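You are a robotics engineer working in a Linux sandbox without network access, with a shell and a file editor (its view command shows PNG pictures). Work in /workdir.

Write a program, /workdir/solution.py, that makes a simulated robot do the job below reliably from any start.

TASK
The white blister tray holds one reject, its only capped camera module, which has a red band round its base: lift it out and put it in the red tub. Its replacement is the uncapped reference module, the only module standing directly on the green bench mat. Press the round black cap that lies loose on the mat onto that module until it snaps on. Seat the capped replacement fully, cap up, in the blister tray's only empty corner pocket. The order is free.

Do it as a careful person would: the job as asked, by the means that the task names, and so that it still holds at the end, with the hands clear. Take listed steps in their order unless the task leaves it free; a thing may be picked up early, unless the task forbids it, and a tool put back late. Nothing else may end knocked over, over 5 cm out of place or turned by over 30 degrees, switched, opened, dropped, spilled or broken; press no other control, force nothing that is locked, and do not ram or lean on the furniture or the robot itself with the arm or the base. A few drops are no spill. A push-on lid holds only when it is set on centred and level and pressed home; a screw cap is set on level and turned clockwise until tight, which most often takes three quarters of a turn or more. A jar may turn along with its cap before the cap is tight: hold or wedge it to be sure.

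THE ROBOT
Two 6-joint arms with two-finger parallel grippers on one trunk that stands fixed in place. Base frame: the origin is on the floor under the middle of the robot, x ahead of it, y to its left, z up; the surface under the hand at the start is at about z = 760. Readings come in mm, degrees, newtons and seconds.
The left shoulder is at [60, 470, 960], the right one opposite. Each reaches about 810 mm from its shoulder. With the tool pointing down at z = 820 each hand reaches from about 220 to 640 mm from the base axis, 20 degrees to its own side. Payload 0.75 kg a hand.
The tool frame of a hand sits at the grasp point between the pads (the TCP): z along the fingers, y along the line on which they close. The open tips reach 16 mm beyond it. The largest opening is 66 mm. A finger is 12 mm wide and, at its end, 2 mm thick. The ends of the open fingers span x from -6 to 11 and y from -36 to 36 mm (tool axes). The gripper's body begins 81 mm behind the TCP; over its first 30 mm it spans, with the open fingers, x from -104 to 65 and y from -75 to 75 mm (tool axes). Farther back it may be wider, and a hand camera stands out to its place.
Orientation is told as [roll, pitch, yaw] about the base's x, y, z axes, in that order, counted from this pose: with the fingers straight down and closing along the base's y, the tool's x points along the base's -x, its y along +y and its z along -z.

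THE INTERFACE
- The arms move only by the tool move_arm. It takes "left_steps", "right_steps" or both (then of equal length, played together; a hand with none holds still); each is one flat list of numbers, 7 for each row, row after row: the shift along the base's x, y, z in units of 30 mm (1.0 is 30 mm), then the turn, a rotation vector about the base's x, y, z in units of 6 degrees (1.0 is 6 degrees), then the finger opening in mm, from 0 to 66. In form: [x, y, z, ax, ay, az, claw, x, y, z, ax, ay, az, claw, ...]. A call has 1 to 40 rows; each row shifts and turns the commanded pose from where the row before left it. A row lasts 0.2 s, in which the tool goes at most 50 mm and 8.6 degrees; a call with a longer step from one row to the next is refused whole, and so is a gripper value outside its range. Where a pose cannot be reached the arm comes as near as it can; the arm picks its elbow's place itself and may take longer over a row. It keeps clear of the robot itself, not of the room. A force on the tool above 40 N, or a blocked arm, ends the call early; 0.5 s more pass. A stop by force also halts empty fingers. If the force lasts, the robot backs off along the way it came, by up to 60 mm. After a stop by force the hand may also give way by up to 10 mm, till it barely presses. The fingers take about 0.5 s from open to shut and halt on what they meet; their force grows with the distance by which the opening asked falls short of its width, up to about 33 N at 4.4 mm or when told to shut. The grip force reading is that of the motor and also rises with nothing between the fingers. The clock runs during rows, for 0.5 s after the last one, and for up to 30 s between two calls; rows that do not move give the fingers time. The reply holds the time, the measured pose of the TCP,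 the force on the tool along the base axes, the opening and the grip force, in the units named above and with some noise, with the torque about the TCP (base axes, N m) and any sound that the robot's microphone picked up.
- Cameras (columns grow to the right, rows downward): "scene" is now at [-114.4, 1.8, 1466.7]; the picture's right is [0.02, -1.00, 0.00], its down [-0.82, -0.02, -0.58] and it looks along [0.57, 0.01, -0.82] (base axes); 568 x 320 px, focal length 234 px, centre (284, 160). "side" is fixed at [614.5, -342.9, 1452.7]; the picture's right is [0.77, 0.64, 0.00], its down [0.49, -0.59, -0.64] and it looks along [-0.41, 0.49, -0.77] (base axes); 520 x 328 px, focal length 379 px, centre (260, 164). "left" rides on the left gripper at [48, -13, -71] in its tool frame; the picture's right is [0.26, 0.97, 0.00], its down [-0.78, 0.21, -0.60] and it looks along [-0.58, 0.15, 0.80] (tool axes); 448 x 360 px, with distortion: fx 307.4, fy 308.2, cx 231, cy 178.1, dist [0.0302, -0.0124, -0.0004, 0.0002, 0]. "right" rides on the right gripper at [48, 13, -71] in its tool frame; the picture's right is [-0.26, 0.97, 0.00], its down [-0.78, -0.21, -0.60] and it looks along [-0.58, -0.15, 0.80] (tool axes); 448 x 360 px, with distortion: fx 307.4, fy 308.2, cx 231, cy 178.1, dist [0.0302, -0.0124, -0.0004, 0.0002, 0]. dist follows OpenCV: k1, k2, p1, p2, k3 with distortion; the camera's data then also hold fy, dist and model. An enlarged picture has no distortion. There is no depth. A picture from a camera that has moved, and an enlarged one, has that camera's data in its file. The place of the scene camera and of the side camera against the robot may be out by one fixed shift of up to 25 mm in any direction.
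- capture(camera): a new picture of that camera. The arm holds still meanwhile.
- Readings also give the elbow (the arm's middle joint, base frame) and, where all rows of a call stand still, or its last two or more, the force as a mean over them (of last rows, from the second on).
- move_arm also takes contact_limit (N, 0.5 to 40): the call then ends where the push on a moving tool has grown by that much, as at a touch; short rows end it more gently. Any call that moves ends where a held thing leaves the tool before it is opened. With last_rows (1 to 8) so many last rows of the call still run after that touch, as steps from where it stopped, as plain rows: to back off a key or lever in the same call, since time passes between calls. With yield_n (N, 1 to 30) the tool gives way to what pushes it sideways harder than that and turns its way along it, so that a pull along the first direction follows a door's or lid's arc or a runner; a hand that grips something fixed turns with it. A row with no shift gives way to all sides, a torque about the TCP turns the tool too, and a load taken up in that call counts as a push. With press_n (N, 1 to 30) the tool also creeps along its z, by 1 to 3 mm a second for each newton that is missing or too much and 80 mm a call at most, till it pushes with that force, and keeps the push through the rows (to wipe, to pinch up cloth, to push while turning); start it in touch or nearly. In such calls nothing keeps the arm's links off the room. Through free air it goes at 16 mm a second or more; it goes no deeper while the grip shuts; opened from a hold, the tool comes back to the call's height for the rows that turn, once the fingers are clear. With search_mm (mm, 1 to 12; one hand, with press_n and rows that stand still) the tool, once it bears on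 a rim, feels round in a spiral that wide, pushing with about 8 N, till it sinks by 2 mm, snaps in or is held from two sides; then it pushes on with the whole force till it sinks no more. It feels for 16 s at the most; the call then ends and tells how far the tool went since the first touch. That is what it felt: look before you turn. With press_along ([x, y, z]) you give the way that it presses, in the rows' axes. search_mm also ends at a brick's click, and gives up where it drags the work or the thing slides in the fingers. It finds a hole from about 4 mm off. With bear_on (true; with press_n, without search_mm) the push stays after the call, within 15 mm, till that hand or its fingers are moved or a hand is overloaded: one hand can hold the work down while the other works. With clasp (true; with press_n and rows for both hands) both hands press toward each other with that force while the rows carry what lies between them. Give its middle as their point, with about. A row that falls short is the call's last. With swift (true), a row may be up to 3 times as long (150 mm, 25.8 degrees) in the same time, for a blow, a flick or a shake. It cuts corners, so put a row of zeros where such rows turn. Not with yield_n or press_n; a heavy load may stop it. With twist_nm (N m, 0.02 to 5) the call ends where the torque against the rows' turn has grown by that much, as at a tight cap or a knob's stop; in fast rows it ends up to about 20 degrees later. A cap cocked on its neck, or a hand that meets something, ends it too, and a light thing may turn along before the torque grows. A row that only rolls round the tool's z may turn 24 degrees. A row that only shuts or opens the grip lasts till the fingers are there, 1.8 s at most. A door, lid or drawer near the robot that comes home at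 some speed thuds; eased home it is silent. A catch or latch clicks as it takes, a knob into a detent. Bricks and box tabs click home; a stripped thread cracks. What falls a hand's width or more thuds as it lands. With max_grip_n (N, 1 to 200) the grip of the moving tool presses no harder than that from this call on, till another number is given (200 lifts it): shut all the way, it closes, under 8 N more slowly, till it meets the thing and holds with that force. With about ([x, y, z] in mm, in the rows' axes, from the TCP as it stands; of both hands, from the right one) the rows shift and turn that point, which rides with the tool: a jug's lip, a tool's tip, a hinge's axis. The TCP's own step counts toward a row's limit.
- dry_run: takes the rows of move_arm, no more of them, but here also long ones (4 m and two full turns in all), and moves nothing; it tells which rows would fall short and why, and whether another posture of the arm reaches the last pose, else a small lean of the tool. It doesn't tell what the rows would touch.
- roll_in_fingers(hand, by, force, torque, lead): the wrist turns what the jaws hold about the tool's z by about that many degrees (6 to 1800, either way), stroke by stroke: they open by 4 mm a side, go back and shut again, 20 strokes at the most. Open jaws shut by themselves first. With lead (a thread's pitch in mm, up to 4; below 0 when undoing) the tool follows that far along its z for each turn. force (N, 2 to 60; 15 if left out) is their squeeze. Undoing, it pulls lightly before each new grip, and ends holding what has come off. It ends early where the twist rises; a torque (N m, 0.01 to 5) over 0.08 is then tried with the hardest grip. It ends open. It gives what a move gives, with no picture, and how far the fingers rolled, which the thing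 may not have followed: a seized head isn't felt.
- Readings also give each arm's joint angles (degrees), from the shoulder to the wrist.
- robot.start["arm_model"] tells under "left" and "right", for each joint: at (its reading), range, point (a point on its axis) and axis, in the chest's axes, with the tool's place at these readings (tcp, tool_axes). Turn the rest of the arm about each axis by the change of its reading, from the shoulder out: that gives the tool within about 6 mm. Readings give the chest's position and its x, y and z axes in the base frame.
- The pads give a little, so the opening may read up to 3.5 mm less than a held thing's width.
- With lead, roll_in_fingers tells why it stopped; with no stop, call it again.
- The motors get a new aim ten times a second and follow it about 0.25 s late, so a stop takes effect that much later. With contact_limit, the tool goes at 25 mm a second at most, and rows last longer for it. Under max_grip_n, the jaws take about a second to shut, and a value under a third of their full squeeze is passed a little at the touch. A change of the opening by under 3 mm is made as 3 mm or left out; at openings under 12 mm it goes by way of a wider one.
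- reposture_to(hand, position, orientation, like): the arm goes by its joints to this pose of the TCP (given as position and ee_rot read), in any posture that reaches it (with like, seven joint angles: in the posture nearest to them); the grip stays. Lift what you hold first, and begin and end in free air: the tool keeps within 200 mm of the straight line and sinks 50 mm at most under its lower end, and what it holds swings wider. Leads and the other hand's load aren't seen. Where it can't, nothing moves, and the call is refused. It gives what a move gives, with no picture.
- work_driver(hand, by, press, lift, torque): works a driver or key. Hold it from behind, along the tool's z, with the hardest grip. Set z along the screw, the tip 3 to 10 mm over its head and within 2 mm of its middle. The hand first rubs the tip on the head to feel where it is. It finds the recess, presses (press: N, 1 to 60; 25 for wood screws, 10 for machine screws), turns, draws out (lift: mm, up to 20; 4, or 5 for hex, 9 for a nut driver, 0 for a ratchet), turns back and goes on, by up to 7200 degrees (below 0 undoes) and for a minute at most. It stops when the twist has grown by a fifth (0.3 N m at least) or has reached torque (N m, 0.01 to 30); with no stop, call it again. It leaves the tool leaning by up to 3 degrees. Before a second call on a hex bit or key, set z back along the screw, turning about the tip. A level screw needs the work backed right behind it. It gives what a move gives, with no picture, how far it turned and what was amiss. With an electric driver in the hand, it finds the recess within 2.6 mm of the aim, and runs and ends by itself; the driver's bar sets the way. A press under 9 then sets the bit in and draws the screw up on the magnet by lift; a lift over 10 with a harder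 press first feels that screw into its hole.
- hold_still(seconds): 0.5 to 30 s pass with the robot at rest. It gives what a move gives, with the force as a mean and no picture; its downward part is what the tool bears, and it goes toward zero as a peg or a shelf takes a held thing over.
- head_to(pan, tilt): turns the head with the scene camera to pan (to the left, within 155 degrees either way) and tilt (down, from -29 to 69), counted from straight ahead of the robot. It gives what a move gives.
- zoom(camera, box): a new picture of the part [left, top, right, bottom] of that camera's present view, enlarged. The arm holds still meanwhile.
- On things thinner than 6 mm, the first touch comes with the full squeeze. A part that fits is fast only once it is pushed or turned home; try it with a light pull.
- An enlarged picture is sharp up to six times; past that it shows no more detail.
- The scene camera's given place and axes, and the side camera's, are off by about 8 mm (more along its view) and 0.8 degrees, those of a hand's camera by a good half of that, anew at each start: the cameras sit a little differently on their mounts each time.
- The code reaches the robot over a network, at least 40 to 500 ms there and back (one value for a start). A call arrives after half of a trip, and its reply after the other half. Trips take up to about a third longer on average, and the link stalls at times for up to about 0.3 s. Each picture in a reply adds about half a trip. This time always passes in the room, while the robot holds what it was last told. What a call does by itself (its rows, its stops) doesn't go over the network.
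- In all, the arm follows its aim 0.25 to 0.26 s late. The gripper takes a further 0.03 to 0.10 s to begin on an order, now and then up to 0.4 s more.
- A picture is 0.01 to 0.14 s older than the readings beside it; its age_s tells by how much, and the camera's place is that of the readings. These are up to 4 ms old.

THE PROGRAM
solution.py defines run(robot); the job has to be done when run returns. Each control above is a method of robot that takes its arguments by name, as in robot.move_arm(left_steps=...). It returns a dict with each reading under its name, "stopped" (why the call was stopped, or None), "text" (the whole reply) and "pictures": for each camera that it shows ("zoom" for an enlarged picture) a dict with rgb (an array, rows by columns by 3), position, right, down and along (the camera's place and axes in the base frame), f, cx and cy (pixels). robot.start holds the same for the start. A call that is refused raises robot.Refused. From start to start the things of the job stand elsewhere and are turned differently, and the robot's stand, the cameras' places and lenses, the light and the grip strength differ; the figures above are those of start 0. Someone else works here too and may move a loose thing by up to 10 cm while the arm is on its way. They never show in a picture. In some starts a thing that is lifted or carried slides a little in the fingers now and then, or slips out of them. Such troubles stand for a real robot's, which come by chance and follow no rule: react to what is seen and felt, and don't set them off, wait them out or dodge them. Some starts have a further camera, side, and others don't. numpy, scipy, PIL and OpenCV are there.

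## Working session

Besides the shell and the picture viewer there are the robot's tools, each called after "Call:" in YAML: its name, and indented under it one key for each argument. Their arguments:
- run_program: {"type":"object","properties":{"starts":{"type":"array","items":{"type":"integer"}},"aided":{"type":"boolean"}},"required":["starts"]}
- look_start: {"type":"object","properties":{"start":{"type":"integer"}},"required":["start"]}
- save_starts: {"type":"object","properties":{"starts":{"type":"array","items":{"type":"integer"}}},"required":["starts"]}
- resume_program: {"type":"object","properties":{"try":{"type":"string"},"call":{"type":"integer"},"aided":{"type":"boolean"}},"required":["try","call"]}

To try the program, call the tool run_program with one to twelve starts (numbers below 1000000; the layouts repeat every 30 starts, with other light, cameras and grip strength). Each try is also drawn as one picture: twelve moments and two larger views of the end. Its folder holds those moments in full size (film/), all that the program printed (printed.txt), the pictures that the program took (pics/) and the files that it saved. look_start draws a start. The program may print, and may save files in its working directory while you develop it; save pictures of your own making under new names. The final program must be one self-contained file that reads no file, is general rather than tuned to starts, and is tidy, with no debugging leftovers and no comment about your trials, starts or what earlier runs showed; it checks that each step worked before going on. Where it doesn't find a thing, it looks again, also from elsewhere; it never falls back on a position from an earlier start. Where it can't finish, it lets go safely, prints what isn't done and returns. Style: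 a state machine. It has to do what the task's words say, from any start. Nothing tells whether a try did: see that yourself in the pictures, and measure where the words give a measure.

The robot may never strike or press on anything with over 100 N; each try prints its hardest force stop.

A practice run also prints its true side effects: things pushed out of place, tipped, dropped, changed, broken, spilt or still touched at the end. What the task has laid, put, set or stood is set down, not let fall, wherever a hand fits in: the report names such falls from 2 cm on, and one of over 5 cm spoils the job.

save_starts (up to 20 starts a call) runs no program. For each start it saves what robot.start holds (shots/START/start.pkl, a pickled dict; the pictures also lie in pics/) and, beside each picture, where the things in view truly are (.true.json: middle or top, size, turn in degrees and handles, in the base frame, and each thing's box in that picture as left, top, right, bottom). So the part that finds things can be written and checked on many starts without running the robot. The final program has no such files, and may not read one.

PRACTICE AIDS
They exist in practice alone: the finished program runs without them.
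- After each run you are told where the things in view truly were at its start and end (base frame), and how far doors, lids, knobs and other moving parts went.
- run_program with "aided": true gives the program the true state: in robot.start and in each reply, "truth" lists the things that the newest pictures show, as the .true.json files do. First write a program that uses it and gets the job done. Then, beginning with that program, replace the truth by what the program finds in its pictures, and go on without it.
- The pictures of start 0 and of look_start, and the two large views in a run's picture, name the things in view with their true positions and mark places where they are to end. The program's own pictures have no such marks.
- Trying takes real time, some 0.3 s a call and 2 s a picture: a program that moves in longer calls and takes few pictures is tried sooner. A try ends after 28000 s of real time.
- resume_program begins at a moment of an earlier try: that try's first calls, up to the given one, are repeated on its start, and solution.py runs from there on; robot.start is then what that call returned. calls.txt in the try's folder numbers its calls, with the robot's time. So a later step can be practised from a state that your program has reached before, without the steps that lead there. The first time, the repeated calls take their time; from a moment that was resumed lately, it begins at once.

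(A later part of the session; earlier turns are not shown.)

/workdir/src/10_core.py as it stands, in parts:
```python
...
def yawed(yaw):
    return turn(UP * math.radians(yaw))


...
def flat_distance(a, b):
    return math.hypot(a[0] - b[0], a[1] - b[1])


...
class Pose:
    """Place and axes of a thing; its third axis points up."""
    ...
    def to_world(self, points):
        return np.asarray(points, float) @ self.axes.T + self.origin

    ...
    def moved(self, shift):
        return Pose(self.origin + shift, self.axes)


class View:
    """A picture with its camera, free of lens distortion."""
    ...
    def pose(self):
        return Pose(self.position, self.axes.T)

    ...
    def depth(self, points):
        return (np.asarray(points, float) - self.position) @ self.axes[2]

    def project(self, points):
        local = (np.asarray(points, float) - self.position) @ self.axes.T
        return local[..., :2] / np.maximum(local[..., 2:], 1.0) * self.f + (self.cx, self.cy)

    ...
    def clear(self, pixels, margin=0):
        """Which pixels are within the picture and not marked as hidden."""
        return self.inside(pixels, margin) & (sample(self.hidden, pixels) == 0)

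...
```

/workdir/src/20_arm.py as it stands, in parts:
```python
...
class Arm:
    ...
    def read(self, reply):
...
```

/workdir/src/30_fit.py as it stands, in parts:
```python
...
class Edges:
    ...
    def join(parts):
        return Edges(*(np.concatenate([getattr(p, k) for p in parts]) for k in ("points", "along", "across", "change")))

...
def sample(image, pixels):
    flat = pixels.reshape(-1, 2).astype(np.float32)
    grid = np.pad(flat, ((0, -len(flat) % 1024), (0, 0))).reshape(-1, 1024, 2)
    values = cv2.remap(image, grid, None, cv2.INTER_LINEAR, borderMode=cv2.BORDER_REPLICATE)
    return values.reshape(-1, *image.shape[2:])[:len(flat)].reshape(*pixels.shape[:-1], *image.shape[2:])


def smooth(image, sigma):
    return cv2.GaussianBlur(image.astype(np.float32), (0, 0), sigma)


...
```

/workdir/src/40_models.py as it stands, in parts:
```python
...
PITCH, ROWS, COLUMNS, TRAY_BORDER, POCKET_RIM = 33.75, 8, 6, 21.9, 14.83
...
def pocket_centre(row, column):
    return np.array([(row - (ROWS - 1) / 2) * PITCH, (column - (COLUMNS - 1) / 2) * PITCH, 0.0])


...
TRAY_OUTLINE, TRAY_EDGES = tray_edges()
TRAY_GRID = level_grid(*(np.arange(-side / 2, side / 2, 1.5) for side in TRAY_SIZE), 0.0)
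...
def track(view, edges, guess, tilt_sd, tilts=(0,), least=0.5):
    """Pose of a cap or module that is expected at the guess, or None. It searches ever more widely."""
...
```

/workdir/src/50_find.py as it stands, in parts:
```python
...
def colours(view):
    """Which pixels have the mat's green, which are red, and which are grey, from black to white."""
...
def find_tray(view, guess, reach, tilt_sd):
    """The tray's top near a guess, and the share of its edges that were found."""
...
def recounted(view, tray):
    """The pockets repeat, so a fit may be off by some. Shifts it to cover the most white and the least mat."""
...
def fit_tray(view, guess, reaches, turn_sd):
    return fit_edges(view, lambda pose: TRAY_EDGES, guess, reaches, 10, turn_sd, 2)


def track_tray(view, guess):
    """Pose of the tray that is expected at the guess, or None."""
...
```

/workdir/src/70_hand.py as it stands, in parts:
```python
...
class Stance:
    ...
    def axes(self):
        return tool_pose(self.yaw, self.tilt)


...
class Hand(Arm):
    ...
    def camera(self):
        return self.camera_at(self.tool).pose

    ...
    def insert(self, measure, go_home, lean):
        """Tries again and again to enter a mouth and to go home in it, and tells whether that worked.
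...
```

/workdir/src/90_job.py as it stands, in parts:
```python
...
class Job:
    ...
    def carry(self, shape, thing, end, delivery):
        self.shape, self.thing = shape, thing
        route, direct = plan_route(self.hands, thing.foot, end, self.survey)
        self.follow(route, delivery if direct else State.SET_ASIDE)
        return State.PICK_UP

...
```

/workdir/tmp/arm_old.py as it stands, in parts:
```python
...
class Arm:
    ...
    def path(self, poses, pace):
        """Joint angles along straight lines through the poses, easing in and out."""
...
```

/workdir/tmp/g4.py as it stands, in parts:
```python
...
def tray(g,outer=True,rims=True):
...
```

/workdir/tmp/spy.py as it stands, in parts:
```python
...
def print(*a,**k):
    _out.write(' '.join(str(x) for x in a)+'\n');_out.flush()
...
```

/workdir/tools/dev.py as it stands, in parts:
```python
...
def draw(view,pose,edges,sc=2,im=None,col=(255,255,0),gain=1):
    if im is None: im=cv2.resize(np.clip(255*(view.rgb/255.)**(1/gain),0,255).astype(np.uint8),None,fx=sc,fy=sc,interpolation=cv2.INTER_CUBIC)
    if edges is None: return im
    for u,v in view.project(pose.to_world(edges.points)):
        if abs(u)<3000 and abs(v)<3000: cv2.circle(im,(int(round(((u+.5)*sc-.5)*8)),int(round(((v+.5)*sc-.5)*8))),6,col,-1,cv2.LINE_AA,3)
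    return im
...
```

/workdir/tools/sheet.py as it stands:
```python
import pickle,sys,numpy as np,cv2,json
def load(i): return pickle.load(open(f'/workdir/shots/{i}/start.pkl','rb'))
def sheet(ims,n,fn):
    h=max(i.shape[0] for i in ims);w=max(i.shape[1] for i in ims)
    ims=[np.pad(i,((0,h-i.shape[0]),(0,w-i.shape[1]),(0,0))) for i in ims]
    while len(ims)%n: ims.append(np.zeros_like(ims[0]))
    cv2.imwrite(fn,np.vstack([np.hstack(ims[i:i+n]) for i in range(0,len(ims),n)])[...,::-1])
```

```bash
cd /workdir; cat src/50_find.py; cat tmp/r2.py
```

```text
# ---------------------------------------------------------------------------
# Finding things
# ---------------------------------------------------------------------------

def colours(view):
    """Which pixels have the mat's green, which are red, and which are grey, from black to white."""
    rgb = smooth(view.rgb, 1.0)
    green, yellow = ((rgb[..., 1] - rgb[..., k]) / (rgb.sum(2) + 20) for k in (0, 2))
    level = np.median(green[green > 0.05]) if (green > 0.05).mean() > 0.02 else 0.1
    mat, red = (green > 0.55 * max(level, 0.075)) & (yellow > -0.1), green < -0.07
    return np.dstack([mat, red, ~mat & ~red & (np.abs(yellow) < 0.1)]).astype(np.float32)


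class Ground:
    """A picture laid flat on a level plane and sorted into mat, red and grey."""

    def __init__(self, view, middle, reach, step=1.5):
        ticks = np.arange(-reach, reach + step, step)
        self.step = step
        self.points = level_grid(middle[0] + ticks, middle[1] + ticks, middle[2])
        pixels = view.project(self.points)
        self.seen = view.clear(pixels) & (view.depth(self.points) > 20)
        self.bright = sample(smooth(view.rgb.mean(2), 0.7), pixels)
        self.mat, self.red, self.grey = self.seen & (np.moveaxis(sample(colours(view), pixels), 2, 0) > 0.5)

    def share(self, mask, outer, inner=0.0):
        """The share of a ring round each point that the mask covers."""
        size = int(outer / self.step)
        radii = np.hypot(*np.mgrid[-size:size + 1, -size:size + 1]) * self.step
        ring = ((radii >= inner) & (radii <= outer)).astype(np.float32)
        return cv2.filter2D(mask.astype(np.float32), -1, ring / ring.sum(), borderType=cv2.BORDER_CONSTANT)

    def small_things(self, in_tub=False):
        """Middles of grey things of a cap's size that have mat, or the tub's red, round them."""
        mat, red, seen = (self.share(mask, 29, 23) for mask in (self.mat, self.red, self.seen))
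        clear = (mat + (1.0 if in_tub else 0.8) * red) / np.maximum(seen, 0.5)
        score = smooth(self.share(self.grey, 9) * clear, 3 / self.step)
        peaks = (score == ndimage.maximum_filter(score, int(20 / self.step))) & (score > (0.3 if in_tub else 0.42))
        peaks &= (self.share(self.grey, 29, 23) < 0.3) & ((red if in_tub else mat) > 0.25)
        return self.points[peaks][np.argsort(-score[peaks])]

    def is_solid(self, spot):
        """Whether a spot has black in it or a wide span of brightness, as shadows and reflections have not."""
        distance = np.linalg.norm(self.points - spot, axis=-1)
        around = np.median(self.bright[self.seen & (distance > 23) & (distance < 29)])
        dark, light = np.percentile(self.bright[distance < 14], (8, 95))
        return dark < 0.33 * around or light - dark > 1.1 * around

    def best_box(self, votes, size, yaws, within):
        """The rectangle whose outline best parts the votes for it from those against, and its score."""
        count = int((np.linalg.norm(size) / 2 + 25) / self.step)
        grid = np.stack(np.mgrid[-count:count + 1, -count:count + 1], -1) * self.step
        near = np.linalg.norm(self.points - self.points.mean((0, 1)), axis=-1) <= within
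        best = (None, -1.0)
        for yaw in yaws:
            axes = yawed(yaw)
            beyond = (np.abs(grid @ axes[:2, :2]) - size / 2).max(-1)
            inner, outer = (beyond < 0) & (beyond > -25), (beyond > 0) & (beyond < 14)
            kernel = (inner / inner.sum() - outer / outer.sum()) / 2
            score = near * cv2.filter2D(votes, -1, kernel.astype(np.float32), borderType=cv2.BORDER_CONSTANT)
            if score.max() > best[1]:
                best = (Pose(self.points.reshape(-1, 3)[score.argmax()], axes), float(score.max()))
        return best

    def votes(self, mask):
        """1 where the mask holds, -1 where it is seen not to, and 0 where nothing is seen."""
        return (self.seen * (2.0 * mask - 1)).astype(np.float32)


def find_tub(view, guess, reach, height_sd):
    """The tub's foot, or None. The fit starts from the guess, and from where it is red both
    at the height of the rim and on the mat."""
    foot, rim = (Ground(view, guess.origin + UP * z, reach + 90, 2.5) for z in (0, TUB_HEIGHT))
    votes = np.minimum(foot.votes(foot.red), rim.votes(rim.red))
    rough, score = foot.best_box(votes, TUB_SIZE, range(0, 180, 6), reach)
    fits = [fit_edges(view, seen_by(view, tub_edges), start, (16, 12, 8, 5, 3, 2),
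                      (20, 20, height_sd), (height_sd / 2, height_sd / 2, 8), 3)
            for start in (guess, rough, Pose(rough.origin, yawed(rough.yaw + 90)))]
    tub, share = max(fits, key=lambda fit: fit[1])
    print("  tub", tub.origin, round(score, 2), [round(f[1], 2) for f in fits])  #dbg
    return tub if score > 0.75 or (score > 0.15 and share > 0.6) else None


def rough_tray(view, middle, reach, yaws):
    """The greyest patch of the tray's size, and its score."""
    ground = Ground(view, middle, reach + 200, 3.0)
    return ground.best_box(ground.votes(ground.grey), TRAY_SIZE, yaws, reach)


def find_tray(view, guess, reach, tilt_sd):
    """The tray's top near a guess, and the share of its edges that were found."""
    yaws = guess.yaw + np.arange(-9, 10, 3)
    starts = sorted((rough_tray(view, guess.origin + UP * z, reach, yaws) for z in range(-30, 31, 10)),
                    key=lambda found: -found[1])
    best = guess, 0.0
    for tray in [tray for tray, _ in starts] + [guess]:
        tray, _ = fit_edges(view, lambda pose: TRAY_OUTLINE, tray, (12, 12, 8, 4), 30, (tilt_sd, tilt_sd, 5), 8)
        tray = recounted(view, fit_tray(view, tray, (5, 4, 3, 2, 1.5), tilt_sd)[0])
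        best = max(best, fit_tray(view, tray, (5, 4, 3, 2, 1.5, 1), tilt_sd), key=lambda fit: fit[1])
        if best[1] > 0.8:
            break
    return best


def recounted(view, tray):
    """The pockets repeat, so a fit may be off by some. Shifts it to cover the most white and the least mat."""
    (mat, _, grey), bright = np.moveaxis(colours(view), 2, 0), smooth(view.rgb.mean(2), 1.0)

    def under(pose, image):
        pixels = view.project(pose.to_world(TRAY_GRID[::2, ::2]))
        return sample(image, pixels)[view.clear(pixels)]

    votes = grey * (bright > 0.42 * under(tray, bright).max(initial=0)) - mat
    shifted = [tray.carry(Pose((x, y, 0))) for x, y in itertools.product(PITCH * np.array([0, -1, 1, -2, 2]), repeat=2)]
    recounted.scores = sorted([int(under(pose, votes).sum()) for pose in shifted])[-3:]  #dbg
    return max(shifted, key=lambda pose: under(pose, votes).sum())


def fit_tray(view, guess, reaches, turn_sd):
    return fit_edges(view, lambda pose: TRAY_EDGES, guess, reaches, 10, turn_sd, 2)


def track_tray(view, guess):
    """Pose of the tray that is expected at the guess, or None."""
    tray, share = fit_tray(view, guess, (6, 4, 3, 2, 1.5, 1), 0.5)
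    if share < 0.7:
        shifts = shifts_in_view(view, view.on_plane((view.cx, 90), guess.origin[2]), 13, 8, 1.3, 4)
        scores = search_edges(view, TRAY_EDGES[::3], guess, shifts, 2.0, 4.0)
        second = fit_tray(view, guess.moved(shifts[scores.argmax()]), (4, 3, 2, 1.5, 1), 0.5)
        tray, share = max((tray, share), second, key=lambda fit: fit[1])
    track.share = round(share, 2)  #dbg
    return tray if share > 0.55 else None


def slid_to_height(view, point, z):
    """The point on the same line of sight that is at the height z."""
    return view.on_plane(view.project(point), z)


def find_standing(view, shape, middle, level):
    """Pose of a part that stands with its middle near a point, or None."""
    pose, share = fit_part(view, shape.standing, Pose(middle - level @ shape.middle, level), 9, 26, 3.0)
    print("  cand", shape.name, middle, pose.origin, pose.up, round(share, 2))  #dbg
    return pose if share > 0.65 and stands(pose) else None


def find_fallen(view, shape, middle, on_tray):
    """Pose of a part that lies anyhow with its middle near a point, or None."""
    for axes in (np.eye(3), UPSIDE_DOWN) if shape.upturned else (np.eye(3),):
        guess = Pose(middle - axes @ shape.middle, axes)
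        rough, _ = fit_part(view, shape.edges_for(guess), guess, 13, 26, 6.0, (-18, 0, 18), 0.9)
        pose, share = fit_part(view, shape.edges_for(guess), rough, 3, 8, 6.0)
        print("  coarse", pose.origin, pose.up, round(share, 2))  #dbg
        if share > 0.68:
            return pose
    if shape is CAP and find_standing(view, MODULE, middle, np.eye(3)):
        return None
    pose, share = fit_tumbled(view, shape, middle, 14)
    print("  tumbled", pose.origin, pose.up, round(share, 2), round(ground_round(view, shape, pose), 2))  #dbg
    if share < 0.48 or shape.edges_for(pose) != shape.tumbled:
        return None
    if on_tray:
        return pose
    if shape is CAP and share + ground_round(view, shape, pose) / 2 < 1.0:
        return None
    too_low = max(0.0, middle[2] - 16 - shape.underside(pose)[2])       # its size tells its distance poorly
    return Pose(slid_to_height(view, pose.origin, pose.origin[2] + too_low), pose.axes)


def ground_round(view, shape, pose):
    """The share of a part's outline beside which the mat's or the tub's colour shows."""
    outside = ~view.cover([pose.to_world(shape.hull)])
    distance = cv2.distanceTransform(outside, cv2.DIST_L2, 3) * view.depth(pose.origin) / view.f
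    beside = colours(view)[(distance > 1) & (distance < 4) & (view.hidden == 0)]
    return beside[:, :2].sum() / max(len(beside), 1)


class TrayPicture:
    """The tray's brightness, against that of its white border."""

    def __init__(self, view, tray):
        self.view, self.tray, self.bright = view, tray, smooth(view.rgb.mean(2), 0.7)
        self.white = 1.0
        self.white = np.median(self.shade(TRAY_OUTLINE.points - 3 * TRAY_OUTLINE.across))

    def shade(self, points):
        return sample(self.bright, self.view.project(self.tray.to_world(points))) / self.white

    def disc(self, pocket, radius, height, percentile):
        points = np.concatenate([Edges.ring(radius * k / 3, height, ANY, 6 * k).points for k in (1, 2, 3)])
        return np.percentile(self.shade(pocket_centre(*pocket) + points), percentile)

    def is_empty(self, pocket):
        """A black module darkens its pocket."""
        return self.disc(pocket, 9, 0, 25) > 0.31

    def cap_grey(self, pocket):
        """A cap's top is lighter than a module's lens."""
        return self.disc(pocket, 5.5, CAPPED.height - POCKET_DEPTH, 30)

    def darkened(self, earlier):
        """The places that have turned darker since an earlier picture, as where a part has fallen."""
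        change = smooth(np.maximum(earlier.shade(TRAY_GRID) - self.shade(TRAY_GRID) - 0.15, 0), 4.5)
        peaks = (change == ndimage.maximum_filter(change, 25)) & (change > 0.08)
        print("  darkened", np.sort(change[change == ndimage.maximum_filter(change, 25)])[::-1][:4])  #dbg
        return self.tray.to_world(TRAY_GRID[peaks][np.argsort(-change[peaks])])
exec(open('/workdir/tools/dev.py').read())
import time
cases=pickle.load(open('tmp/traycases.pkl','rb'));ims=[]
def outline_share(v,p):
    return fit_edges(v,lambda pose:TRAY_OUTLINE,p,(1.5,),0.01,0.001,8)[1]
for run,i,tag,pic,(mask,o,a) in cases:
    v=View(pic);v.hidden=np.unpackbits(mask)[:v.height*v.width].reshape(v.height,v.width)*255
    g=Pose(o,a);t=time.process_time()
    p,s=find_tray(v,g,60,3.0);t=time.process_time()-t
    recounted(v,p)
    offs=[round(outline_share(v,p.carry(Pose((x,y,0)))),2) for x,y in((0,0),(PITCH,0),(-PITCH,0),(0,PITCH),(0,-PITCH))]
    print(run,i,tag[:5],(p.origin-o).round(),round(s,2),recounted.scores,offs,round(t,1))
    if 'SEAT' in tag: ims.append(label(draw(v,p,TRAY_OUTLINE,sc=.7),f'{run[4:]} {s:.2f}'))
sheet(ims,5,'tmp/a.png')
```

```bash
cd /workdir; cat src/30_fit.py; grep -n "def tray_edges" -A32 src/40_models.py; grep -n -i "^TRAY\|^POCKET\|^ROWS\|^PITCH" src/40_models.py; cat tools/dev.py tools/idx.py
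```

```text
# ---------------------------------------------------------------------------
# Fitting edge models to pictures
# ---------------------------------------------------------------------------

BRIGHTER, DARKER, GREENER, ANY = (1.0, 0.0), (-1.0, 0.0), (0.0, 1.0), (0.0, 0.0)


class Edges:
    """Edge points of a model, each with the change that the picture shows along `across`."""

    def __init__(self, points, along, across, change=ANY):
        self.points = np.asarray(points, float).reshape(-1, 3)
        self.along = np.broadcast_to(along, self.points.shape).astype(float)
        self.across = np.broadcast_to(across, self.points.shape).astype(float)
        self.change = np.broadcast_to(change, (len(self.points), 2)).astype(float)

    def __getitem__(self, keep):
        return Edges(self.points[keep], self.along[keep], self.across[keep], self.change[keep])

    @staticmethod
    def join(parts):
        return Edges(*(np.concatenate([getattr(p, k) for p in parts]) for k in ("points", "along", "across", "change")))

    @staticmethod
    def line(start, end, across, change, spacing):
        start, end = np.array(start, float), np.array(end, float)
        count = max(2, int(np.linalg.norm(end - start) / spacing) + 1)
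        return Edges(np.linspace(start, end, count), unit(end - start), across, change)

    @staticmethod
    def ring(radius, z, change, count=72):
        angles = (np.arange(count) + 0.5) * 2 * math.pi / count
        out = np.c_[np.cos(angles), np.sin(angles), np.zeros(count)]
        return Edges(out * radius + UP * z, np.cross(UP, out), out, change)

    def arc(self, eye, least=-1.0, most=1.0):
        """The points that face the eye by so much: 1 is right toward it, -1 right away."""
        facing = (unit((eye - self.points) * (1, 1, 0)) * self.across).sum(1)
        return self[(facing >= least) & (facing <= most)]

    def raised(self, height):
        return Edges(self.points + UP * height, self.along, self.across, self.change)

    def seen_from(self, eye, solids):
        """Drops the points that lie behind solids, given as upright cylinders (radius, low, high)."""
        seen = np.ones(len(self.points), bool)
        slope = (eye - self.points) / np.maximum(eye[2] - self.points[:, 2:], 1e-3)
        for radius, low, high in solids:
            rise = np.linspace(low, high, 12) - self.points[:, 2:]
            x, y = (self.points[:, k:k + 1] + slope[:, k:k + 1] * rise for k in (0, 1))
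            seen &= ~((rise > 0.2) & (np.hypot(x, y) < radius)).any(1)
        return self[seen]


def sample(image, pixels):
    flat = pixels.reshape(-1, 2).astype(np.float32)
    grid = np.pad(flat, ((0, -len(flat) % 1024), (0, 0))).reshape(-1, 1024, 2)
    values = cv2.remap(image, grid, None, cv2.INTER_LINEAR, borderMode=cv2.BORDER_REPLICATE)
    return values.reshape(-1, *image.shape[2:])[:len(flat)].reshape(*pixels.shape[:-1], *image.shape[2:])


def smooth(image, sigma):
    return cv2.GaussianBlur(image.astype(np.float32), (0, 0), sigma)


def shades(view, sigma=0.7):
    """Brightness and greenness of a picture."""
    rgb = view.rgb.astype(np.float32)
    return np.dstack([smooth(rgb.mean(2), sigma), smooth(2 * (rgb[..., 1] - rgb[..., 0]), max(sigma, 1.1))])


def trace(view, pose, edges):
    """The edge points within the picture, their pixels and the picture's directions across them."""
    points = pose.to_world(edges.points)
    pixels = view.project(points)
    along = unit(view.project(points + 0.05 * edges.along @ pose.axes.T) - pixels + 1e-12)
    normals = np.c_[along[:, 1], -along[:, 0]]
    across = view.project(points + 0.05 * edges.across @ pose.axes.T) - pixels
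    normals *= np.where((normals * across).sum(1) < 0, -1, 1)[:, None]
    keep = view.clear(pixels, 3) & (view.depth(points) > 20)
    return edges[keep], pixels[keep], normals[keep]


def response(slope, change):
    """How well slopes (points, places, shades) show the change expected at each point."""
    signed = (slope * change[:, None]).sum(-1)
    return np.where(change.any(1)[:, None], signed, 0.7 * np.linalg.norm(slope, axis=-1))


def search_edges(view, edges, pose, shifts, sigma, full):
    """Scores, from 0 to 1, for the pose moved by each of the shifts. An edge counts in full
    from the slope `full` on, in a picture blurred by sigma."""
    image = view.blurred_slopes(sigma)
    edges, _, normals = trace(view, pose, edges)
    if len(normals) < 12:
        return np.zeros(len(shifts))
    points, scores = pose.to_world(edges.points), []
    for part in np.array_split(shifts, len(shifts) * len(points) // 300000 + 1):
        pixels = view.project(points[:, None] + part[None])
        slopes = sample(image, pixels)
        across = slopes[..., :2] * normals[:, None, :1] + slopes[..., 2:] * normals[:, None, 1:]
        along = slopes[..., :2] * normals[:, None, 1:] - slopes[..., 2:] * normals[:, None, :1]
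        value = response(across, edges.change) - 0.5 * np.abs(response(along, edges.change))
        scores.append((value / (np.abs(value) + full) * view.inside(pixels)).mean(0))
    return np.concatenate(scores)


def shifts_in_view(view, point, across, along, step, depth_step):
    """A grid of shifts across and along the line of sight to a point."""
    sight = unit(point - view.position)
    first = unit(np.cross(sight, view.axes[1]))
    a, b = (np.arange(-int(r / s), int(r / s) + 1) * s for r, s in ((across, step), (along, depth_step)))
    return np.stack(np.meshgrid(a, a, b), -1).reshape(-1, 3) @ np.array([first, np.cross(sight, first), sight])


def fit_edges(view, model, pose, reaches, shift_sd, turn_sd, floor=2.5, prior=None):
    """Refines a pose so that model(pose), a set of Edges, lies on the picture's edges.

    Each pass searches `reach` mm to either side. The pose is held near the prior by the standard
    deviations in mm and, about its own axes, in degrees. Returns the pose and the share of edge
    points that found their edge."""
    image, prior, share = shades(view), prior or pose, 0.0
    stiffness = 1 / np.r_[np.broadcast_to(shift_sd, 3), np.radians(np.broadcast_to(turn_sd, 3))]
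    for reach in reaches:
        edges, pixels, normals = trace(view, pose, model(pose))
        if len(pixels) < 12:
            return pose, 0.0
        scale = view.f / view.depth(pose.to_world(edges.points))
        span = np.clip(reach * scale, 1.5, 40)
        offsets = np.arange(-int(2 * span.max()) - 1, int(2 * span.max()) + 2) / 2
        spots = pixels[:, None] + normals[:, None] * offsets[None, :, None]
        aside, ahead = np.c_[-normals[:, 1], normals[:, 0]][:, None], 0.75 * normals[:, None]
        slope = response(sum(sample(image, spots + k * aside + ahead) - sample(image, spots + k * aside - ahead)
                             for k in (-1.2, 0, 1.2)) / 4.5, edges.change)
        peak = np.zeros_like(slope, bool)
        peak[:, 1:-1] = (slope[:, 1:-1] >= slope[:, :-2]) & (slope[:, 1:-1] > slope[:, 2:]) & (slope[:, 1:-1] > floor)
        near = np.abs(offsets) / span[:, None]
        merit = np.where(peak & (near <= 1), np.sqrt(np.maximum(slope, 0)) * np.exp(-near ** 2), 0)
        best, found = np.clip(merit.argmax(1), 1, len(offsets) - 2), merit.max(1) > 0
        low, mid, high = (slope[np.arange(len(best)), best + k] for k in (-1, 0, 1))
        bend = np.minimum(low - 2 * mid + high, -1e-6)
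        targets = pixels + normals * (offsets[best] + np.clip(0.25 * (low - high) / bend, -0.25, 0.25))[:, None]
        trust = found * np.clip(mid / (3 * floor), 0, 1)
        for _ in range(4):
            points = pose.to_world(edges.points)
            now = view.project(points)
            miss = ((targets - now) * normals).sum(1)
            outward = (normals * (now - (view.cx, view.cy))).sum(1)[:, None]
            pull = (normals @ view.axes[:2] * view.f - outward * view.axes[2]) / view.depth(points)[:, None]
            frame = np.kron(np.eye(2), pose.axes)
            jacobian = np.c_[pull, np.cross(points - pose.origin, pull)] @ frame
            weight = trust / (1 + (miss / np.maximum(0.4 * span, 0.6)) ** 2) ** 2
            drift = np.r_[prior.origin - pose.origin, turn_between(pose.axes, prior.axes)] @ frame
            step = np.linalg.solve(jacobian.T @ (jacobian * weight[:, None]) + np.diag(stiffness ** 2),
                                   jacobian.T @ (weight * miss) + stiffness ** 2 * drift)
            pose = Pose(pose.origin + pose.axes @ step[:3], pose.axes @ turn(step[3:]))
        share = float(np.mean(found & (np.abs(miss) < np.maximum(1.0, 0.15 * scale))))
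    return pose, share
163:def tray_edges():
164-    """The tray's outline and the rims of its pockets, from the middle of its top."""
165-    x, y, _ = pocket_centre(ROWS - 1, COLUMNS - 1) + TRAY_BORDER
166-    outline, rims = [], []
167-    for side in (-1, 1):
168-        outline += [Edges.line((side * x, 5 - y, 0), (side * x, y - 5, 0), (side, 0, 0), DARKER, 2),
169-                    Edges.line((5 - x, side * y, 0), (x - 5, side * y, 0), (0, side, 0), DARKER, 2)]
170-        for row, column in np.ndindex(ROWS, COLUMNS):
171-            for out, along in np.eye(3)[[[0, 1], [1, 0]]]:
172-                middle = pocket_centre(row, column) + side * POCKET_RIM * out
173-                rims.append(Edges.line(middle - 6 * along, middle + 6 * along, side * out, BRIGHTER, 2.9))
174-    return Edges.join(outline), Edges.join(outline + rims)
175-
176-
177-TRAY_OUTLINE, TRAY_EDGES = tray_edges()
178-TRAY_GRID = level_grid(*(np.arange(-side / 2, side / 2, 1.5) for side in TRAY_SIZE), 0.0)
179-
180-
181-def fit_part(view, edges, guess, across, along, tilt_sd, tilts=(0,), step=0.45):
182-    """Pose and share of found edges of a cap or module within `across` and `along` mm of a guess.
183-    The search starts from each pair of the tilts, in degrees."""
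184-    model, scale = seen_by(view, edges), view.f / view.depth(guess.origin)
185-    shifts = shifts_in_view(view, guess.origin, across, along, step, 5.5 * step)
186-    middle, starts = UP * np.median(model(guess).points[:, 2]), []
187-    for tilt in itertools.product(tilts, tilts, [0]):
188-        axes = guess.axes @ turn(np.radians(tilt))
189-        pose = Pose(guess.to_world(middle) - axes @ middle, axes)
190-        scores = search_edges(view, model(pose)[::2], pose, shifts, max(0.8, round(0.45 * step * scale, 1)), 4.0)
191-        starts.append((scores.max(), pose.moved(shifts[scores.argmax()])))
192-    start = max(starts, key=lambda found: found[0])[1]
193-    return fit_edges(view, model, start, (1.35 * step, 1.35 * step, 0.5, 0.4, 0.3, 0.3), 10.0, tilt_sd)
194-
195-
11:PITCH, ROWS, COLUMNS, TRAY_BORDER, POCKET_RIM = 33.75, 8, 6, 21.9, 14.83
12:TRAY_SIZE = np.array([ROWS - 1, COLUMNS - 1]) * PITCH + 2 * TRAY_BORDER
13:TRAY_HEIGHT, POCKET_DEPTH = 11.0, 10.0
177:TRAY_OUTLINE, TRAY_EDGES = tray_edges()
178:TRAY_GRID = level_grid(*(np.arange(-side / 2, side / 2, 1.5) for side in TRAY_SIZE), 0.0)
import sys,pickle,json,glob,os
for f in sorted(glob.glob('/workdir/src/*.py')): exec(compile(open(f).read(),f,'exec'))
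np.set_printoptions(precision=2,suppress=True,linewidth=200)
sys.path.insert(0,'/workdir/tools')
from sheet import sheet
def draw(view,pose,edges,sc=2,im=None,col=(255,255,0),gain=1):
    if im is None: im=cv2.resize(np.clip(255*(view.rgb/255.)**(1/gain),0,255).astype(np.uint8),None,fx=sc,fy=sc,interpolation=cv2.INTER_CUBIC)
    if edges is None: return im
    for u,v in view.project(pose.to_world(edges.points)):
        if abs(u)<3000 and abs(v)<3000: cv2.circle(im,(int(round(((u+.5)*sc-.5)*8)),int(round(((v+.5)*sc-.5)*8))),6,col,-1,cv2.LINE_AA,3)
    return im
def label(im,t): cv2.putText(im,t,(3,14),0,.5,(0,255,255),1);return im
def filepic(fn):
    p=json.load(open(fn[:-4]+'.json'));p['rgb']=cv2.imread(fn)[...,::-1].copy();return p
def rectify(view,pose,x0,x1,y0,y1,res,z=0):
    X,Y=np.meshgrid(np.arange(x0,x1,res),np.arange(y0,y1,res),indexing='ij')
    return sample(view.rgb,view.project(pose.to_world(np.stack([X,Y,np.full_like(X,z)],-1))))
import sys,pickle
m,T,d=pickle.load(open('/workdir/runs/'+sys.argv[1]+'/data.pkl','rb'));last=None;o=[]
for i,x in enumerate(d[:int(sys.argv[2]) if len(sys.argv)>2 else None]):
    t=x['tag']
    if t!=last: o.append(f"| {t} {i}")
    if x['pic'].get('dist') is not None and t.split()[0] not in('SEAT',): o.append(f'w{i}')
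    last=t
print(*o)
```

```bash
cd /workdir; cat > tmp/r6.py <<'E'
exec(open('/workdir/tools/dev.py').read())
m,T,d=pickle.load(open('runs/035_start158/data.pkl','rb'));ims=[]
for i,x in enumerate(d):
    if 'tray' in x and 'SEAT' in x['tag']:
        mask,o,a=x['tray'];v=View(x['pic']);v.hidden=np.unpackbits(mask)[:v.height*v.width].reshape(v.height,v.width)*255
        g=Pose(o,a);p,s=find_tray(v,g,60,3.0);recounted(v,p)
        print(i,o,p.origin-o,s,recounted.scores)
        im=draw(v,p,TRAY_OUTLINE,sc=1.1);im=draw(v,g,TRAY_OUTLINE,sc=1.1,im=im,col=(255,0,255));ims.append(im)
        c=colours(v)*(v.hidden==0)[...,None];ims.append(cv2.resize((c[...,[1,0,2]]*255).astype(np.uint8),None,fx=1.1,fy=1.1))
sheet(ims[0::2]+ims[1::2],3,'tmp/a.png')
E
python3 tmp/r6.py
```

```text
38 [547.66 -65.08 778.56] [28.4  -3.79 -1.43] 0.6396226415094339 [641, 705, 709]
103 [549.38 -64.81 778.87] [28.05 -6.14 -2.77] 0.6801470588235294 [752, 827, 846]
136 [549.77 -64.72 778.66] [-6.73 -3.37 -2.4 ] 0.7588235294117647 [669, 745, 763]
```

View /workdir/tmp/a.png

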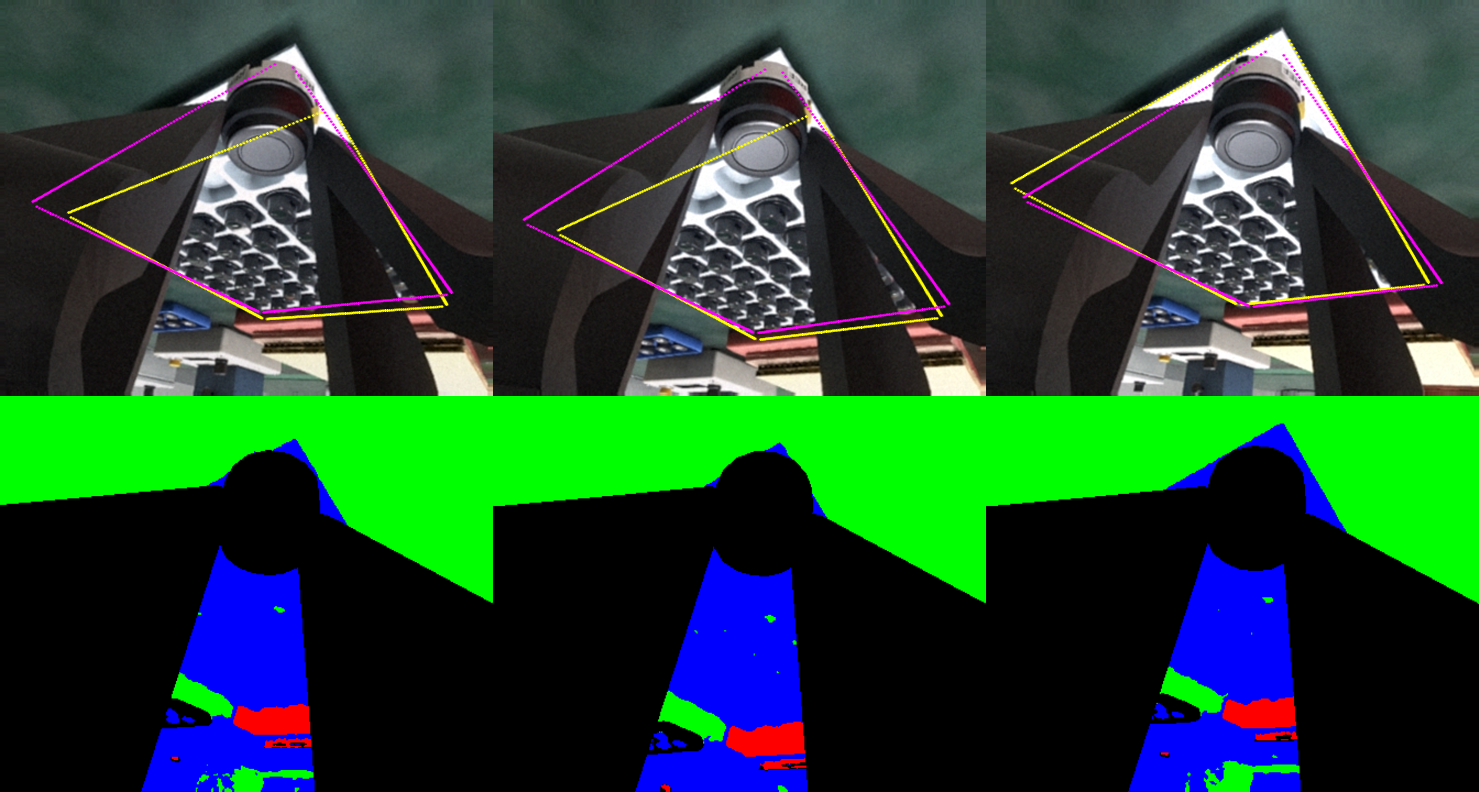

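```bash
cd /workdir; cat > tmp/r7.py <<'E'
exec(open('/workdir/tools/dev.py').read())
out=[]
for run in sorted(glob.glob('runs/0[23][0-9]_start*')):
    if int(run[5:8])<29 or not os.path.exists(run+'/data.pkl'): continue
    m,T,d=pickle.load(open(run+'/data.pkl','rb'));cur=None;P=None
    for i,x in enumerate(d):
        tr=x['truth'] or []
        for t in tr:
            if t['name']=='fourth end pocket': P=np.array(t.get('top',t.get('centre')))
        if 'tray' in x and P is not None:
            mask,o,a=x['tray'];v=View(x['pic']);hid=np.unpackbits(mask)[:v.height*v.width].reshape(v.height,v.width)*255;v.hidden=hid
            g=Pose(o,a);p,s=find_tray(v,g,60,3.0)
            if s<0.58: cur=None;print('lost',run,i,s);continue
            c=p.to_world(pocket_centre(0,5));k=np.round((p.axes.T@(P-c))[:2]/PITCH)
            p=p.carry(Pose((*(k*PITCH),0)))
            if k.any(): p=fit_tray(v,p,(5,4,3,2,1.5,1),3.0)[0];print('off',run,i,k)
            out.append((run,i,x['tag'][:4],0,x['pic'],mask,p.origin,p.axes,o,p.to_world(pocket_centre(0,5))-P))
            cur=(p,hid,mask,0) if 'SEAT' in x['tag'] else None
        elif cur and 'SEAT' in x['tag'] and x['pic'].get('dist') is not None and cur[3]<7:
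            v=View(x['pic']);v.hidden=cur[1];p=track_tray(v,cur[0])
            if p is None: print('track lost',run,i);cur=None;continue
            cur=(p,cur[1],cur[2],cur[3]+1)
            out.append((run,i,'trk',cur[3],x['pic'],cur[2],p.origin,p.axes,p.origin,p.to_world(pocket_centre(0,5))-P))
        elif 'SEAT' not in x['tag']: cur=None
pickle.dump([(*o[:6],*map(np.array,o[6:])) for o in out],open('tmp/traycases2.pkl','wb'));print(len(out))
for tag in('SEAT','PICK'):
    e=np.array([o[6]-o[8] for o in out if o[2]==tag]);print(tag,len(e),np.sort(np.abs(e[:,:2]).max(1)).round()[-14:])
print(np.sort([np.abs(o[9][:2]).max() for o in out]).round()[-10:])
E
time python3 tmp/r7.py
```

```text
off runs/029_start31 65 [-0.  1.]
off runs/029_start40 45 [ 0. -1.]
track lost runs/029_start40 57
off runs/031_start71 188 [-1. -0.]
off runs/031_start71 295 [-1. -0.]
off runs/031_start71 297 [-2. -0.]
off runs/031_start71 315 [-1. -0.]
off runs/031_start74 317 [ 0. -1.]
off runs/031_start74 319 [ 0. -1.]
lost runs/035_start153 60 0.5021459227467812
off runs/035_start158 38 [-1. -0.]
off runs/035_start158 103 [-1. -0.]
428
SEAT 42 [ 8.  8.  8.  8.  9.  9. 10. 11. 11. 13. 14. 16. 16. 26.]
PICK 101 [14. 15. 15. 20. 23. 25. 26. 28. 29. 29. 33. 33. 43. 65.]
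[14. 14. 14. 17. 17. 17. 18. 19. 19. 20.]
real	1m52.092s
user	1m42.185s
sys	0m2.656s
```

```bash
cd /workdir; cat > tmp/r8.py <<'E'
exec(open('/workdir/tools/dev.py').read())
cases=pickle.load(open('tmp/traycases2.pkl','rb'))
def scores(view,tray):
    (mat,_,grey),bright=np.moveaxis(colours(view),2,0),smooth(view.rgb.mean(2),1.0)
    def under(pose,image):
        pixels=view.project(pose.to_world(TRAY_GRID[::2,::2]))
        return sample(image,pixels)[view.clear(pixels)]
    votes=grey*(bright>0.42*under(tray,bright).max(initial=0))-mat
    sh=[tray.carry(Pose((x,y,0))) for x,y in itertools.product(PITCH*np.array([0,-1,1,-2,2]),repeat=2)]
    a=np.array([under(p,votes).sum() for p in sh])
    def px(p):
        pts=p.to_world(TRAY_GRID[::2,::2]);pix=view.project(pts)
        return (sample(votes,pix)*view.clear(pix)*(120/np.maximum(view.depth(pts),40))**W).sum()
    r=[a]
    global W
    for W in (2,3): r.append(np.array([px(p) for p in sh]))
    return [int(x[0]-x[1:].max()) for x in r]
last=None;line=''
for run,i,tag,k,pic,mask,o,a,g,err in cases:
    v=View(pic);v.hidden=np.unpackbits(mask)[:v.height*v.width].reshape(v.height,v.width)*255
    s=scores(v,Pose(o,a))
    if k==0:
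        if line and (bad or 'SEAT' in line and 0): print(line)
        line=f'{run[5:]} {i} {tag} e{err[:2].round()} g{(o-g)[:2].round()}';bad=False
    line+=' '+'/'.join(map(str,s));bad|=min(s)<15
E
time python3 tmp/r8.py
```

```text
029_start31 65 PICK e[ 2. 11.] g[12.  1.] -559/-95/-41
029_start32 36 SEAT e[-4. -5.] g[-4. -2.] 35/6/0 44/15/10 6/6/5 -1/-4/-4 7/10/12 19/22/24 12/16/19 18/63/108
029_start40 45 SEAT e[  2. -17.] g[ 16. -26.] -435/-77/-42 -431/-78/-43 -659/-195/-138 -474/-184/-152 -338/-183/-176 -271/-186/-199
029_start45 52 SEAT e[ 0. -3.] g[ 4. -6.] 71/49/42 76/55/47 14/16/16 22/26/27 23/33/38 33/56/70 41/57/69 34/75/99
030_start35 37 SEAT e[ -5. -11.] g[-2.  0.] 84/68/59 85/61/52 14/15/16 24/30/33 20/29/34 30/56/75 30/60/84 37/65/90
030_start37 39 SEAT e[ 2. -2.] g[-2. -9.] 90/54/37 80/50/35 -1/-6/-7 -4/-5/-6 0/2/2 -1/1/3 7/11/16 -7/-6/-7
030_start46 40 SEAT e[-4.  4.] g[2. 8.] 35/17/12 41/21/15 117/51/42 118/76/62 93/71/63 70/76/70 7/41/45 -34/12/21
031_start60 67 SEAT e[-8.  1.] g[2. 3.] 76/50/43 82/56/48 8/11/11 18/22/25 18/29/36 14/26/34 23/41/52 33/80/106
031_start62 100 PICK e[-11.  -6.] g[-6. -3.] 161/18/7
031_start65 94 PICK e[-5. -3.] g[1. 2.] 181/32/13
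031_start71 78 SEAT e[3. 1.] g[ 4. -2.] 0/2/2 0/3/2 121/85/72 144/116/105 93/96/96 57/67/73 78/101/115 56/86/109
031_start71 172 PICK e[4. 5.] g[1. 2.] 139/33/12
031_start71 184 PICK e[6. 4.] g[ 3. -4.] 93/34/10
031_start71 188 PICK e[4. 7.] g[4. 2.] -4/0/0
031_start71 190 PICK e[3. 8.] g[-29.   1.] 36/9/3
031_start71 210 PICK e[5. 4.] g[ 3. -7.] 214/29/11
031_start71 218 PICK e[7. 4.] g[ 2. -2.] 122/29/8
031_start71 244 PICK e[4. 5.] g[-1. -5.] 150/26/9
031_start71 252 PICK e[6. 4.] g[ 2. -1.] 105/25/6
031_start71 291 PICK e[7. 4.] g[ 3. -4.] 121/32/10
031_start71 295 PICK e[4. 7.] g[4. 1.] -9/-2/-1
031_start71 297 PICK e[4. 7.] g[-29.   1.] -19/-4/-2
031_start71 315 PICK e[5. 7.] g[-65.  -2.] -11/0/0
031_start71 317 PICK e[2. 6.] g[-33.   1.] 10/1/0
031_start71 319 PICK e[2. 8.] g[0. 0.] 31/4/1
031_start74 317 PICK e[ -4. -14.] g[  9. -25.] -544/-153/-82
031_start74 319 PICK e[-5. -9.] g[  3. -28.] -560/-77/-28
032_start101 39 PICK e[9. 6.] g[ 7. -5.] 151/31/13
035_start150 35 PICK e[-2.  1.] g[-11.  -6.] 562/48/14
035_start151 40 SEAT e[-2. -5.] g[-2. -8.] 25/14/11 24/15/12 180/127/108 174/144/135 166/163/165 118/145/165 116/152/179 83/136/182
035_start152 36 SEAT e[ 6. -9.] g[ -8. -14.] 104/70/69 101/69/68 52/0/-4 22/5/3 14/19/27 45/70/98 72/149/160 66/130/151
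035_start154 39 SEAT e[-3. 11.] g[11.  7.] 10/6/4 7/5/4 105/81/73 91/90/91 80/93/103 72/97/116 60/99/127 58/105/149
035_start154 60 PICK e[-4. 13.] g[3. 8.] 226/32/14
035_start155 45 SEAT e[-0. -8.] g[-1.  1.] 76/36/26 66/28/19 65/67/68 54/62/67 53/75/90 62/77/89 47/66/80 6/10/12
035_start158 38 SEAT e[-4.  6.] g[-5. -3.] -2/4/4 5/6/6 205/117/99 116/59/52 103/56/48 50/6/2 52/6/0 67/11/6
035_start158 103 SEAT e[-4.  6.] g[-7. -4.] -22/-2/0 -1/1/1 204/115/98 145/83/76 111/63/53 50/6/2 59/12/9 84/27/21
real	0m23.811s
user	0m22.869s
sys	0m1.091s
```

```bash
cd /workdir; cat > tmp/e3.py <<'E'
import sys
sys.path.insert(0,'tools'); from ed import sub
s=open('src/50_find.py').read()
a=s.index('def recounted');b=s.index('def fit_tray')
s=s[:a]+'''def recounted(view, tray, guess):
    """The pockets repeat, so a fit may be off by some. Shifts it to cover the most white and the least
    mat, which count most close to the camera. Where little of either shows, it stays near the guess."""
    (mat, _, grey), bright = np.moveaxis(colours(view), 2, 0), smooth(view.rgb.mean(2), 1.0)
    grid = TRAY_GRID[::2, ::2]
    close = max(view.depth(tray.to_world(grid)).min(), 120.0)
    pixels = view.project(tray.to_world(grid))
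    votes = grey * (bright > 0.42 * sample(bright, pixels)[view.clear(pixels)].max(initial=0)) - mat

    def merit(pose):
        points = pose.to_world(grid)
        shown, weights = view.project(points), (close / np.maximum(view.depth(points), close)) ** 2
        return (sample(votes, shown) * weights)[view.clear(shown)].sum() - 0.6 * flat_distance(pose.origin, guess.origin)

    steps = PITCH * np.arange(-2, 3)
    recounted.scores = sorted([int(merit(tray.carry(Pose((x, y, 0))))) for x, y in itertools.product(steps, steps)])[-3:]  #dbg
    return max((tray.carry(Pose((x, y, 0))) for x, y in itertools.product(steps, steps)), key=merit)


'''+s[b:]
open('src/50_find.py','w').write(s)
sub('src/50_find.py',
('recounted(view, fit_tray(view, tray, (5, 4, 3, 2, 1.5), tilt_sd)[0])','recounted(view, fit_tray(view, tray, (5, 4, 3, 2, 1.5), tilt_sd)[0], guess)'),
('''        second = fit_tray(view, guess.moved(shifts[scores.argmax()]), (4, 3, 2, 1.5, 1), 0.5)
        tray, share = max((tray, share), second, key=lambda fit: fit[1])
''','''        second = fit_tray(view, guess.moved(shifts[scores.argmax()]), (4, 3, 2, 1.5, 1), 0.5)
        tray, share = max((tray, share), second, key=lambda fit: fit[1])
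        counted = recounted(view, tray, guess)
        if flat_distance(counted.origin, tray.origin) > PITCH / 2:
            tray, share = fit_tray(view, counted, (4, 3, 2, 1.5, 1), 0.5)
'''),
("return (sample(votes, shown) * weights)[view.clear(shown)].sum() - 0.6 * flat_distance(pose.origin, guess.origin)",
 "covered = (sample(votes, shown) * weights)[view.clear(shown)].sum()\n        return covered - 0.6 * flat_distance(pose.origin, guess.origin)"))
E
python3 tmp/e3.py; cat > tmp/r9.py <<'E'
exec(open('/workdir/tools/dev.py').read())
cases=pickle.load(open('tmp/traycases2.pkl','rb'));part=int(sys.argv[1])
segs=[]
for c in cases:
    if c[3]==0: segs.append([])
    segs[-1].append(c)
def V(c):
    v=View(c[4]);v.hidden=np.unpackbits(c[5])[:v.height*v.width].reshape(v.height,v.width)*255;return v
def K(p,c): return tuple(np.round((c[7].T@(p.origin-c[6]))[:2]/PITCH).astype(int).tolist())
for seg in segs[part::2]:
    c=seg[0];yaw=Pose(c[6],c[7]).yaw
    p,s=find_tray(V(c),Pose(c[8],yawed(yaw)),60,3.0)
    name=f'{c[0][5:]} {c[1]} {c[2]}'
    if K(p,c)!=(0,0) or s<.58: print(name,'FIND',K(p,c),round(s,2),(p.origin-c[8]).round(),recounted.scores)
    if len(seg)>1:
        res=[]
        for k in ((0,0),(1,0),(0,-1),(-1,0),(0,1)):
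            p=Pose(c[6],c[7]).carry(Pose((k[0]*PITCH,k[1]*PITCH,0)));r=''
            for d in seg[1:]:
                p=track_tray(V(d),p)
                if p is None: r+='L';break
                r+='.' if K(p,d)==(0,0) else 'x'
                if k!=(0,0) and r[-1]=='.': break
            res.append(r)
        print(name,*res)
E
(python3 tmp/r9.py 0 > tmp/o0.txt & python3 tmp/r9.py 1 > tmp/o1.txt; wait); sort tmp/o0.txt tmp/o1.txt
```

```text
029_start31 44 SEAT ....... xxxxxxx . . .
029_start31 65 PICK FIND (0, -1) 0.86 [ 11. -33.  -7.] [451, 471, 593]
029_start32 36 SEAT ....... xxxxxxx xxxxxxx xxxxxxx .
029_start32 36 SEAT FIND (-1, -1) 0.55 [-39. -25.  21.] [285, 359, 377]
029_start34 64 SEAT ....... xxxxxxx . . .
029_start36 36 SEAT ....... xx. . . .
029_start38 38 SEAT ....... . . . .
029_start40 45 SEAT FIND (0, 1) 0.77 [11. 10. -8.] [60, 63, 78]
029_start40 45 SEAT xxxxx xxxxx xxxxx xxxxx xxxxx
029_start41 36 SEAT ....... . . . .
029_start44 49 SEAT ....... . xx. xxx. .
029_start45 52 SEAT ....... . x. xxxxxxx .
029_start47 51 SEAT ....... xx. xx. xx. .
030_start30 55 SEAT ....... x. x. xxx. .
030_start33 38 SEAT ....... xxxx. . . .
030_start35 37 SEAT ....... x. x. . .
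030_start37 39 SEAT ....... . x. . .
030_start37 80 SEAT ....... xxxx. . . .
030_start39 40 SEAT ....... xxx. xxxxxxx xxxxxxx .
030_start42 47 SEAT ....... . xxxxxxx . .
030_start43 38 SEAT ....... xx. . . .
030_start46 40 SEAT ....... . x. . x.
030_start48 47 SEAT ....... . x. . .
030_start49 66 SEAT ....... xxxxxxx . . .
031_start60 67 SEAT ....... . xxxxxxx . .
031_start62 142 SEAT ....... . xxxxxxx . .
031_start65 59 SEAT ....... . xxxxxxx . .
031_start69 76 SEAT ....... . xxxxxxx xxxxxxx .
031_start71 297 PICK FIND (1, 0) 0.79 [4. 1. 2.] [216, 232, 236]
031_start71 315 PICK FIND (2, 0) 0.61 [ 3. -4.  1.] [297, 318, 333]
031_start71 78 SEAT ....... xxxx. . . .
031_start74 317 PICK FIND (0, 1) 0.97 [  8.   8. -19.] [237, 239, 315]
031_start74 319 PICK FIND (0, 1) 0.97 [ 2.  5. -1.] [724, 764, 920]
032_start101 60 SEAT ....... xxxx. x. . .
032_start107 172 SEAT ....... . xx. . .
032_start99 66 SEAT ....... x. xxxxxxx . .
035_start150 86 SEAT ....... . x. . .
035_start151 40 SEAT ....... xxxxxxx . . .
035_start152 36 SEAT ....... xxxxxxx xxxxxxx xxxx. .
035_start153 39 SEAT ....... xxxxxx. . . .
035_start154 39 SEAT ....... xxxxxxx . . .
035_start155 45 SEAT ....... . xxxxxx. . .
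035_start156 57 SEAT ....... x. xxxxxxx xxxxxxx .
035_start157 65 SEAT ....... . x. . .
035_start158 103 SEAT ....... x. . . .
035_start158 136 SEAT ....... . . . .
035_start158 38 SEAT ....... x. . . .
035_start159 41 SEAT ....... xxxx. xxxxxxx xxxxxxx .
```

```bash
cd /workdir; cat > tmp/e4.py <<'E'
import sys
sys.path.insert(0,'tools'); from ed import sub
sub('src/50_find.py',
('''        counted = recounted(view, tray, guess)
        if flat_distance(counted.origin, tray.origin) > PITCH / 2:
            tray, share = fit_tray(view, counted, (4, 3, 2, 1.5, 1), 0.5)
''','''    counted = recounted(view, tray, guess)
    if flat_distance(counted.origin, tray.origin) > PITCH / 2:
        tray, share = fit_tray(view, counted, (4, 3, 2, 1.5, 1), 0.5)
'''))
E
python3 tmp/e4.py; sed -i 's/^    p,s=find_tray/    if len(seg)==1: continue\n    p,s=find_tray/' tmp/r9.py
(python3 tmp/r9.py 0 > tmp/o0.txt & python3 tmp/r9.py 1 > tmp/o1.txt; wait); sort tmp/o0.txt tmp/o1.txt | grep -E "xxxx|L|FIND|SEAT [.]*x"
cat > tmp/r10.py <<'E'
exec(open('/workdir/tools/dev.py').read())
ims=[]
for run,i in (('029_start32',36),('035_start153',60)):
    m,T,d=pickle.load(open(f'runs/{run}/data.pkl','rb'));x=d[i]
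    mask,o,a=x['tray'];v=View(x['pic']);v.hidden=np.unpackbits(mask)[:v.height*v.width].reshape(v.height,v.width)*255
    g=Pose(o,a);p,s=find_tray(v,g,60,3.0);print(x['tag'],p.origin-o,s)
    q=track_tray(v,g);print(q and q.origin-o,track.share)
    im=draw(v,p,TRAY_OUTLINE,sc=1.3);ims.append(draw(v,g,TRAY_OUTLINE,sc=1.3,im=im,col=(255,0,255)))
sheet(ims,2,'tmp/a.png')
E
python3 tmp/r10.py | grep -v "^  "
```

```text
029_start32 36 SEAT ....... . . xxxxxx. .
029_start32 36 SEAT FIND (-1, -1) 0.55 [-39. -25.  21.] [285, 359, 377]
029_start40 45 SEAT FIND (0, 1) 0.77 [11. 10. -8.] [60, 63, 78]
029_start40 45 SEAT xxxxx xxxxx xxxxx xxxxx xxxxx
SEAT right [ -3.73  -1.58 -15.05] 0.9030303030303031
None 0.26
PICK_UP right [-16.53 -49.    32.89] 0.5021459227467812
None 0.22
```

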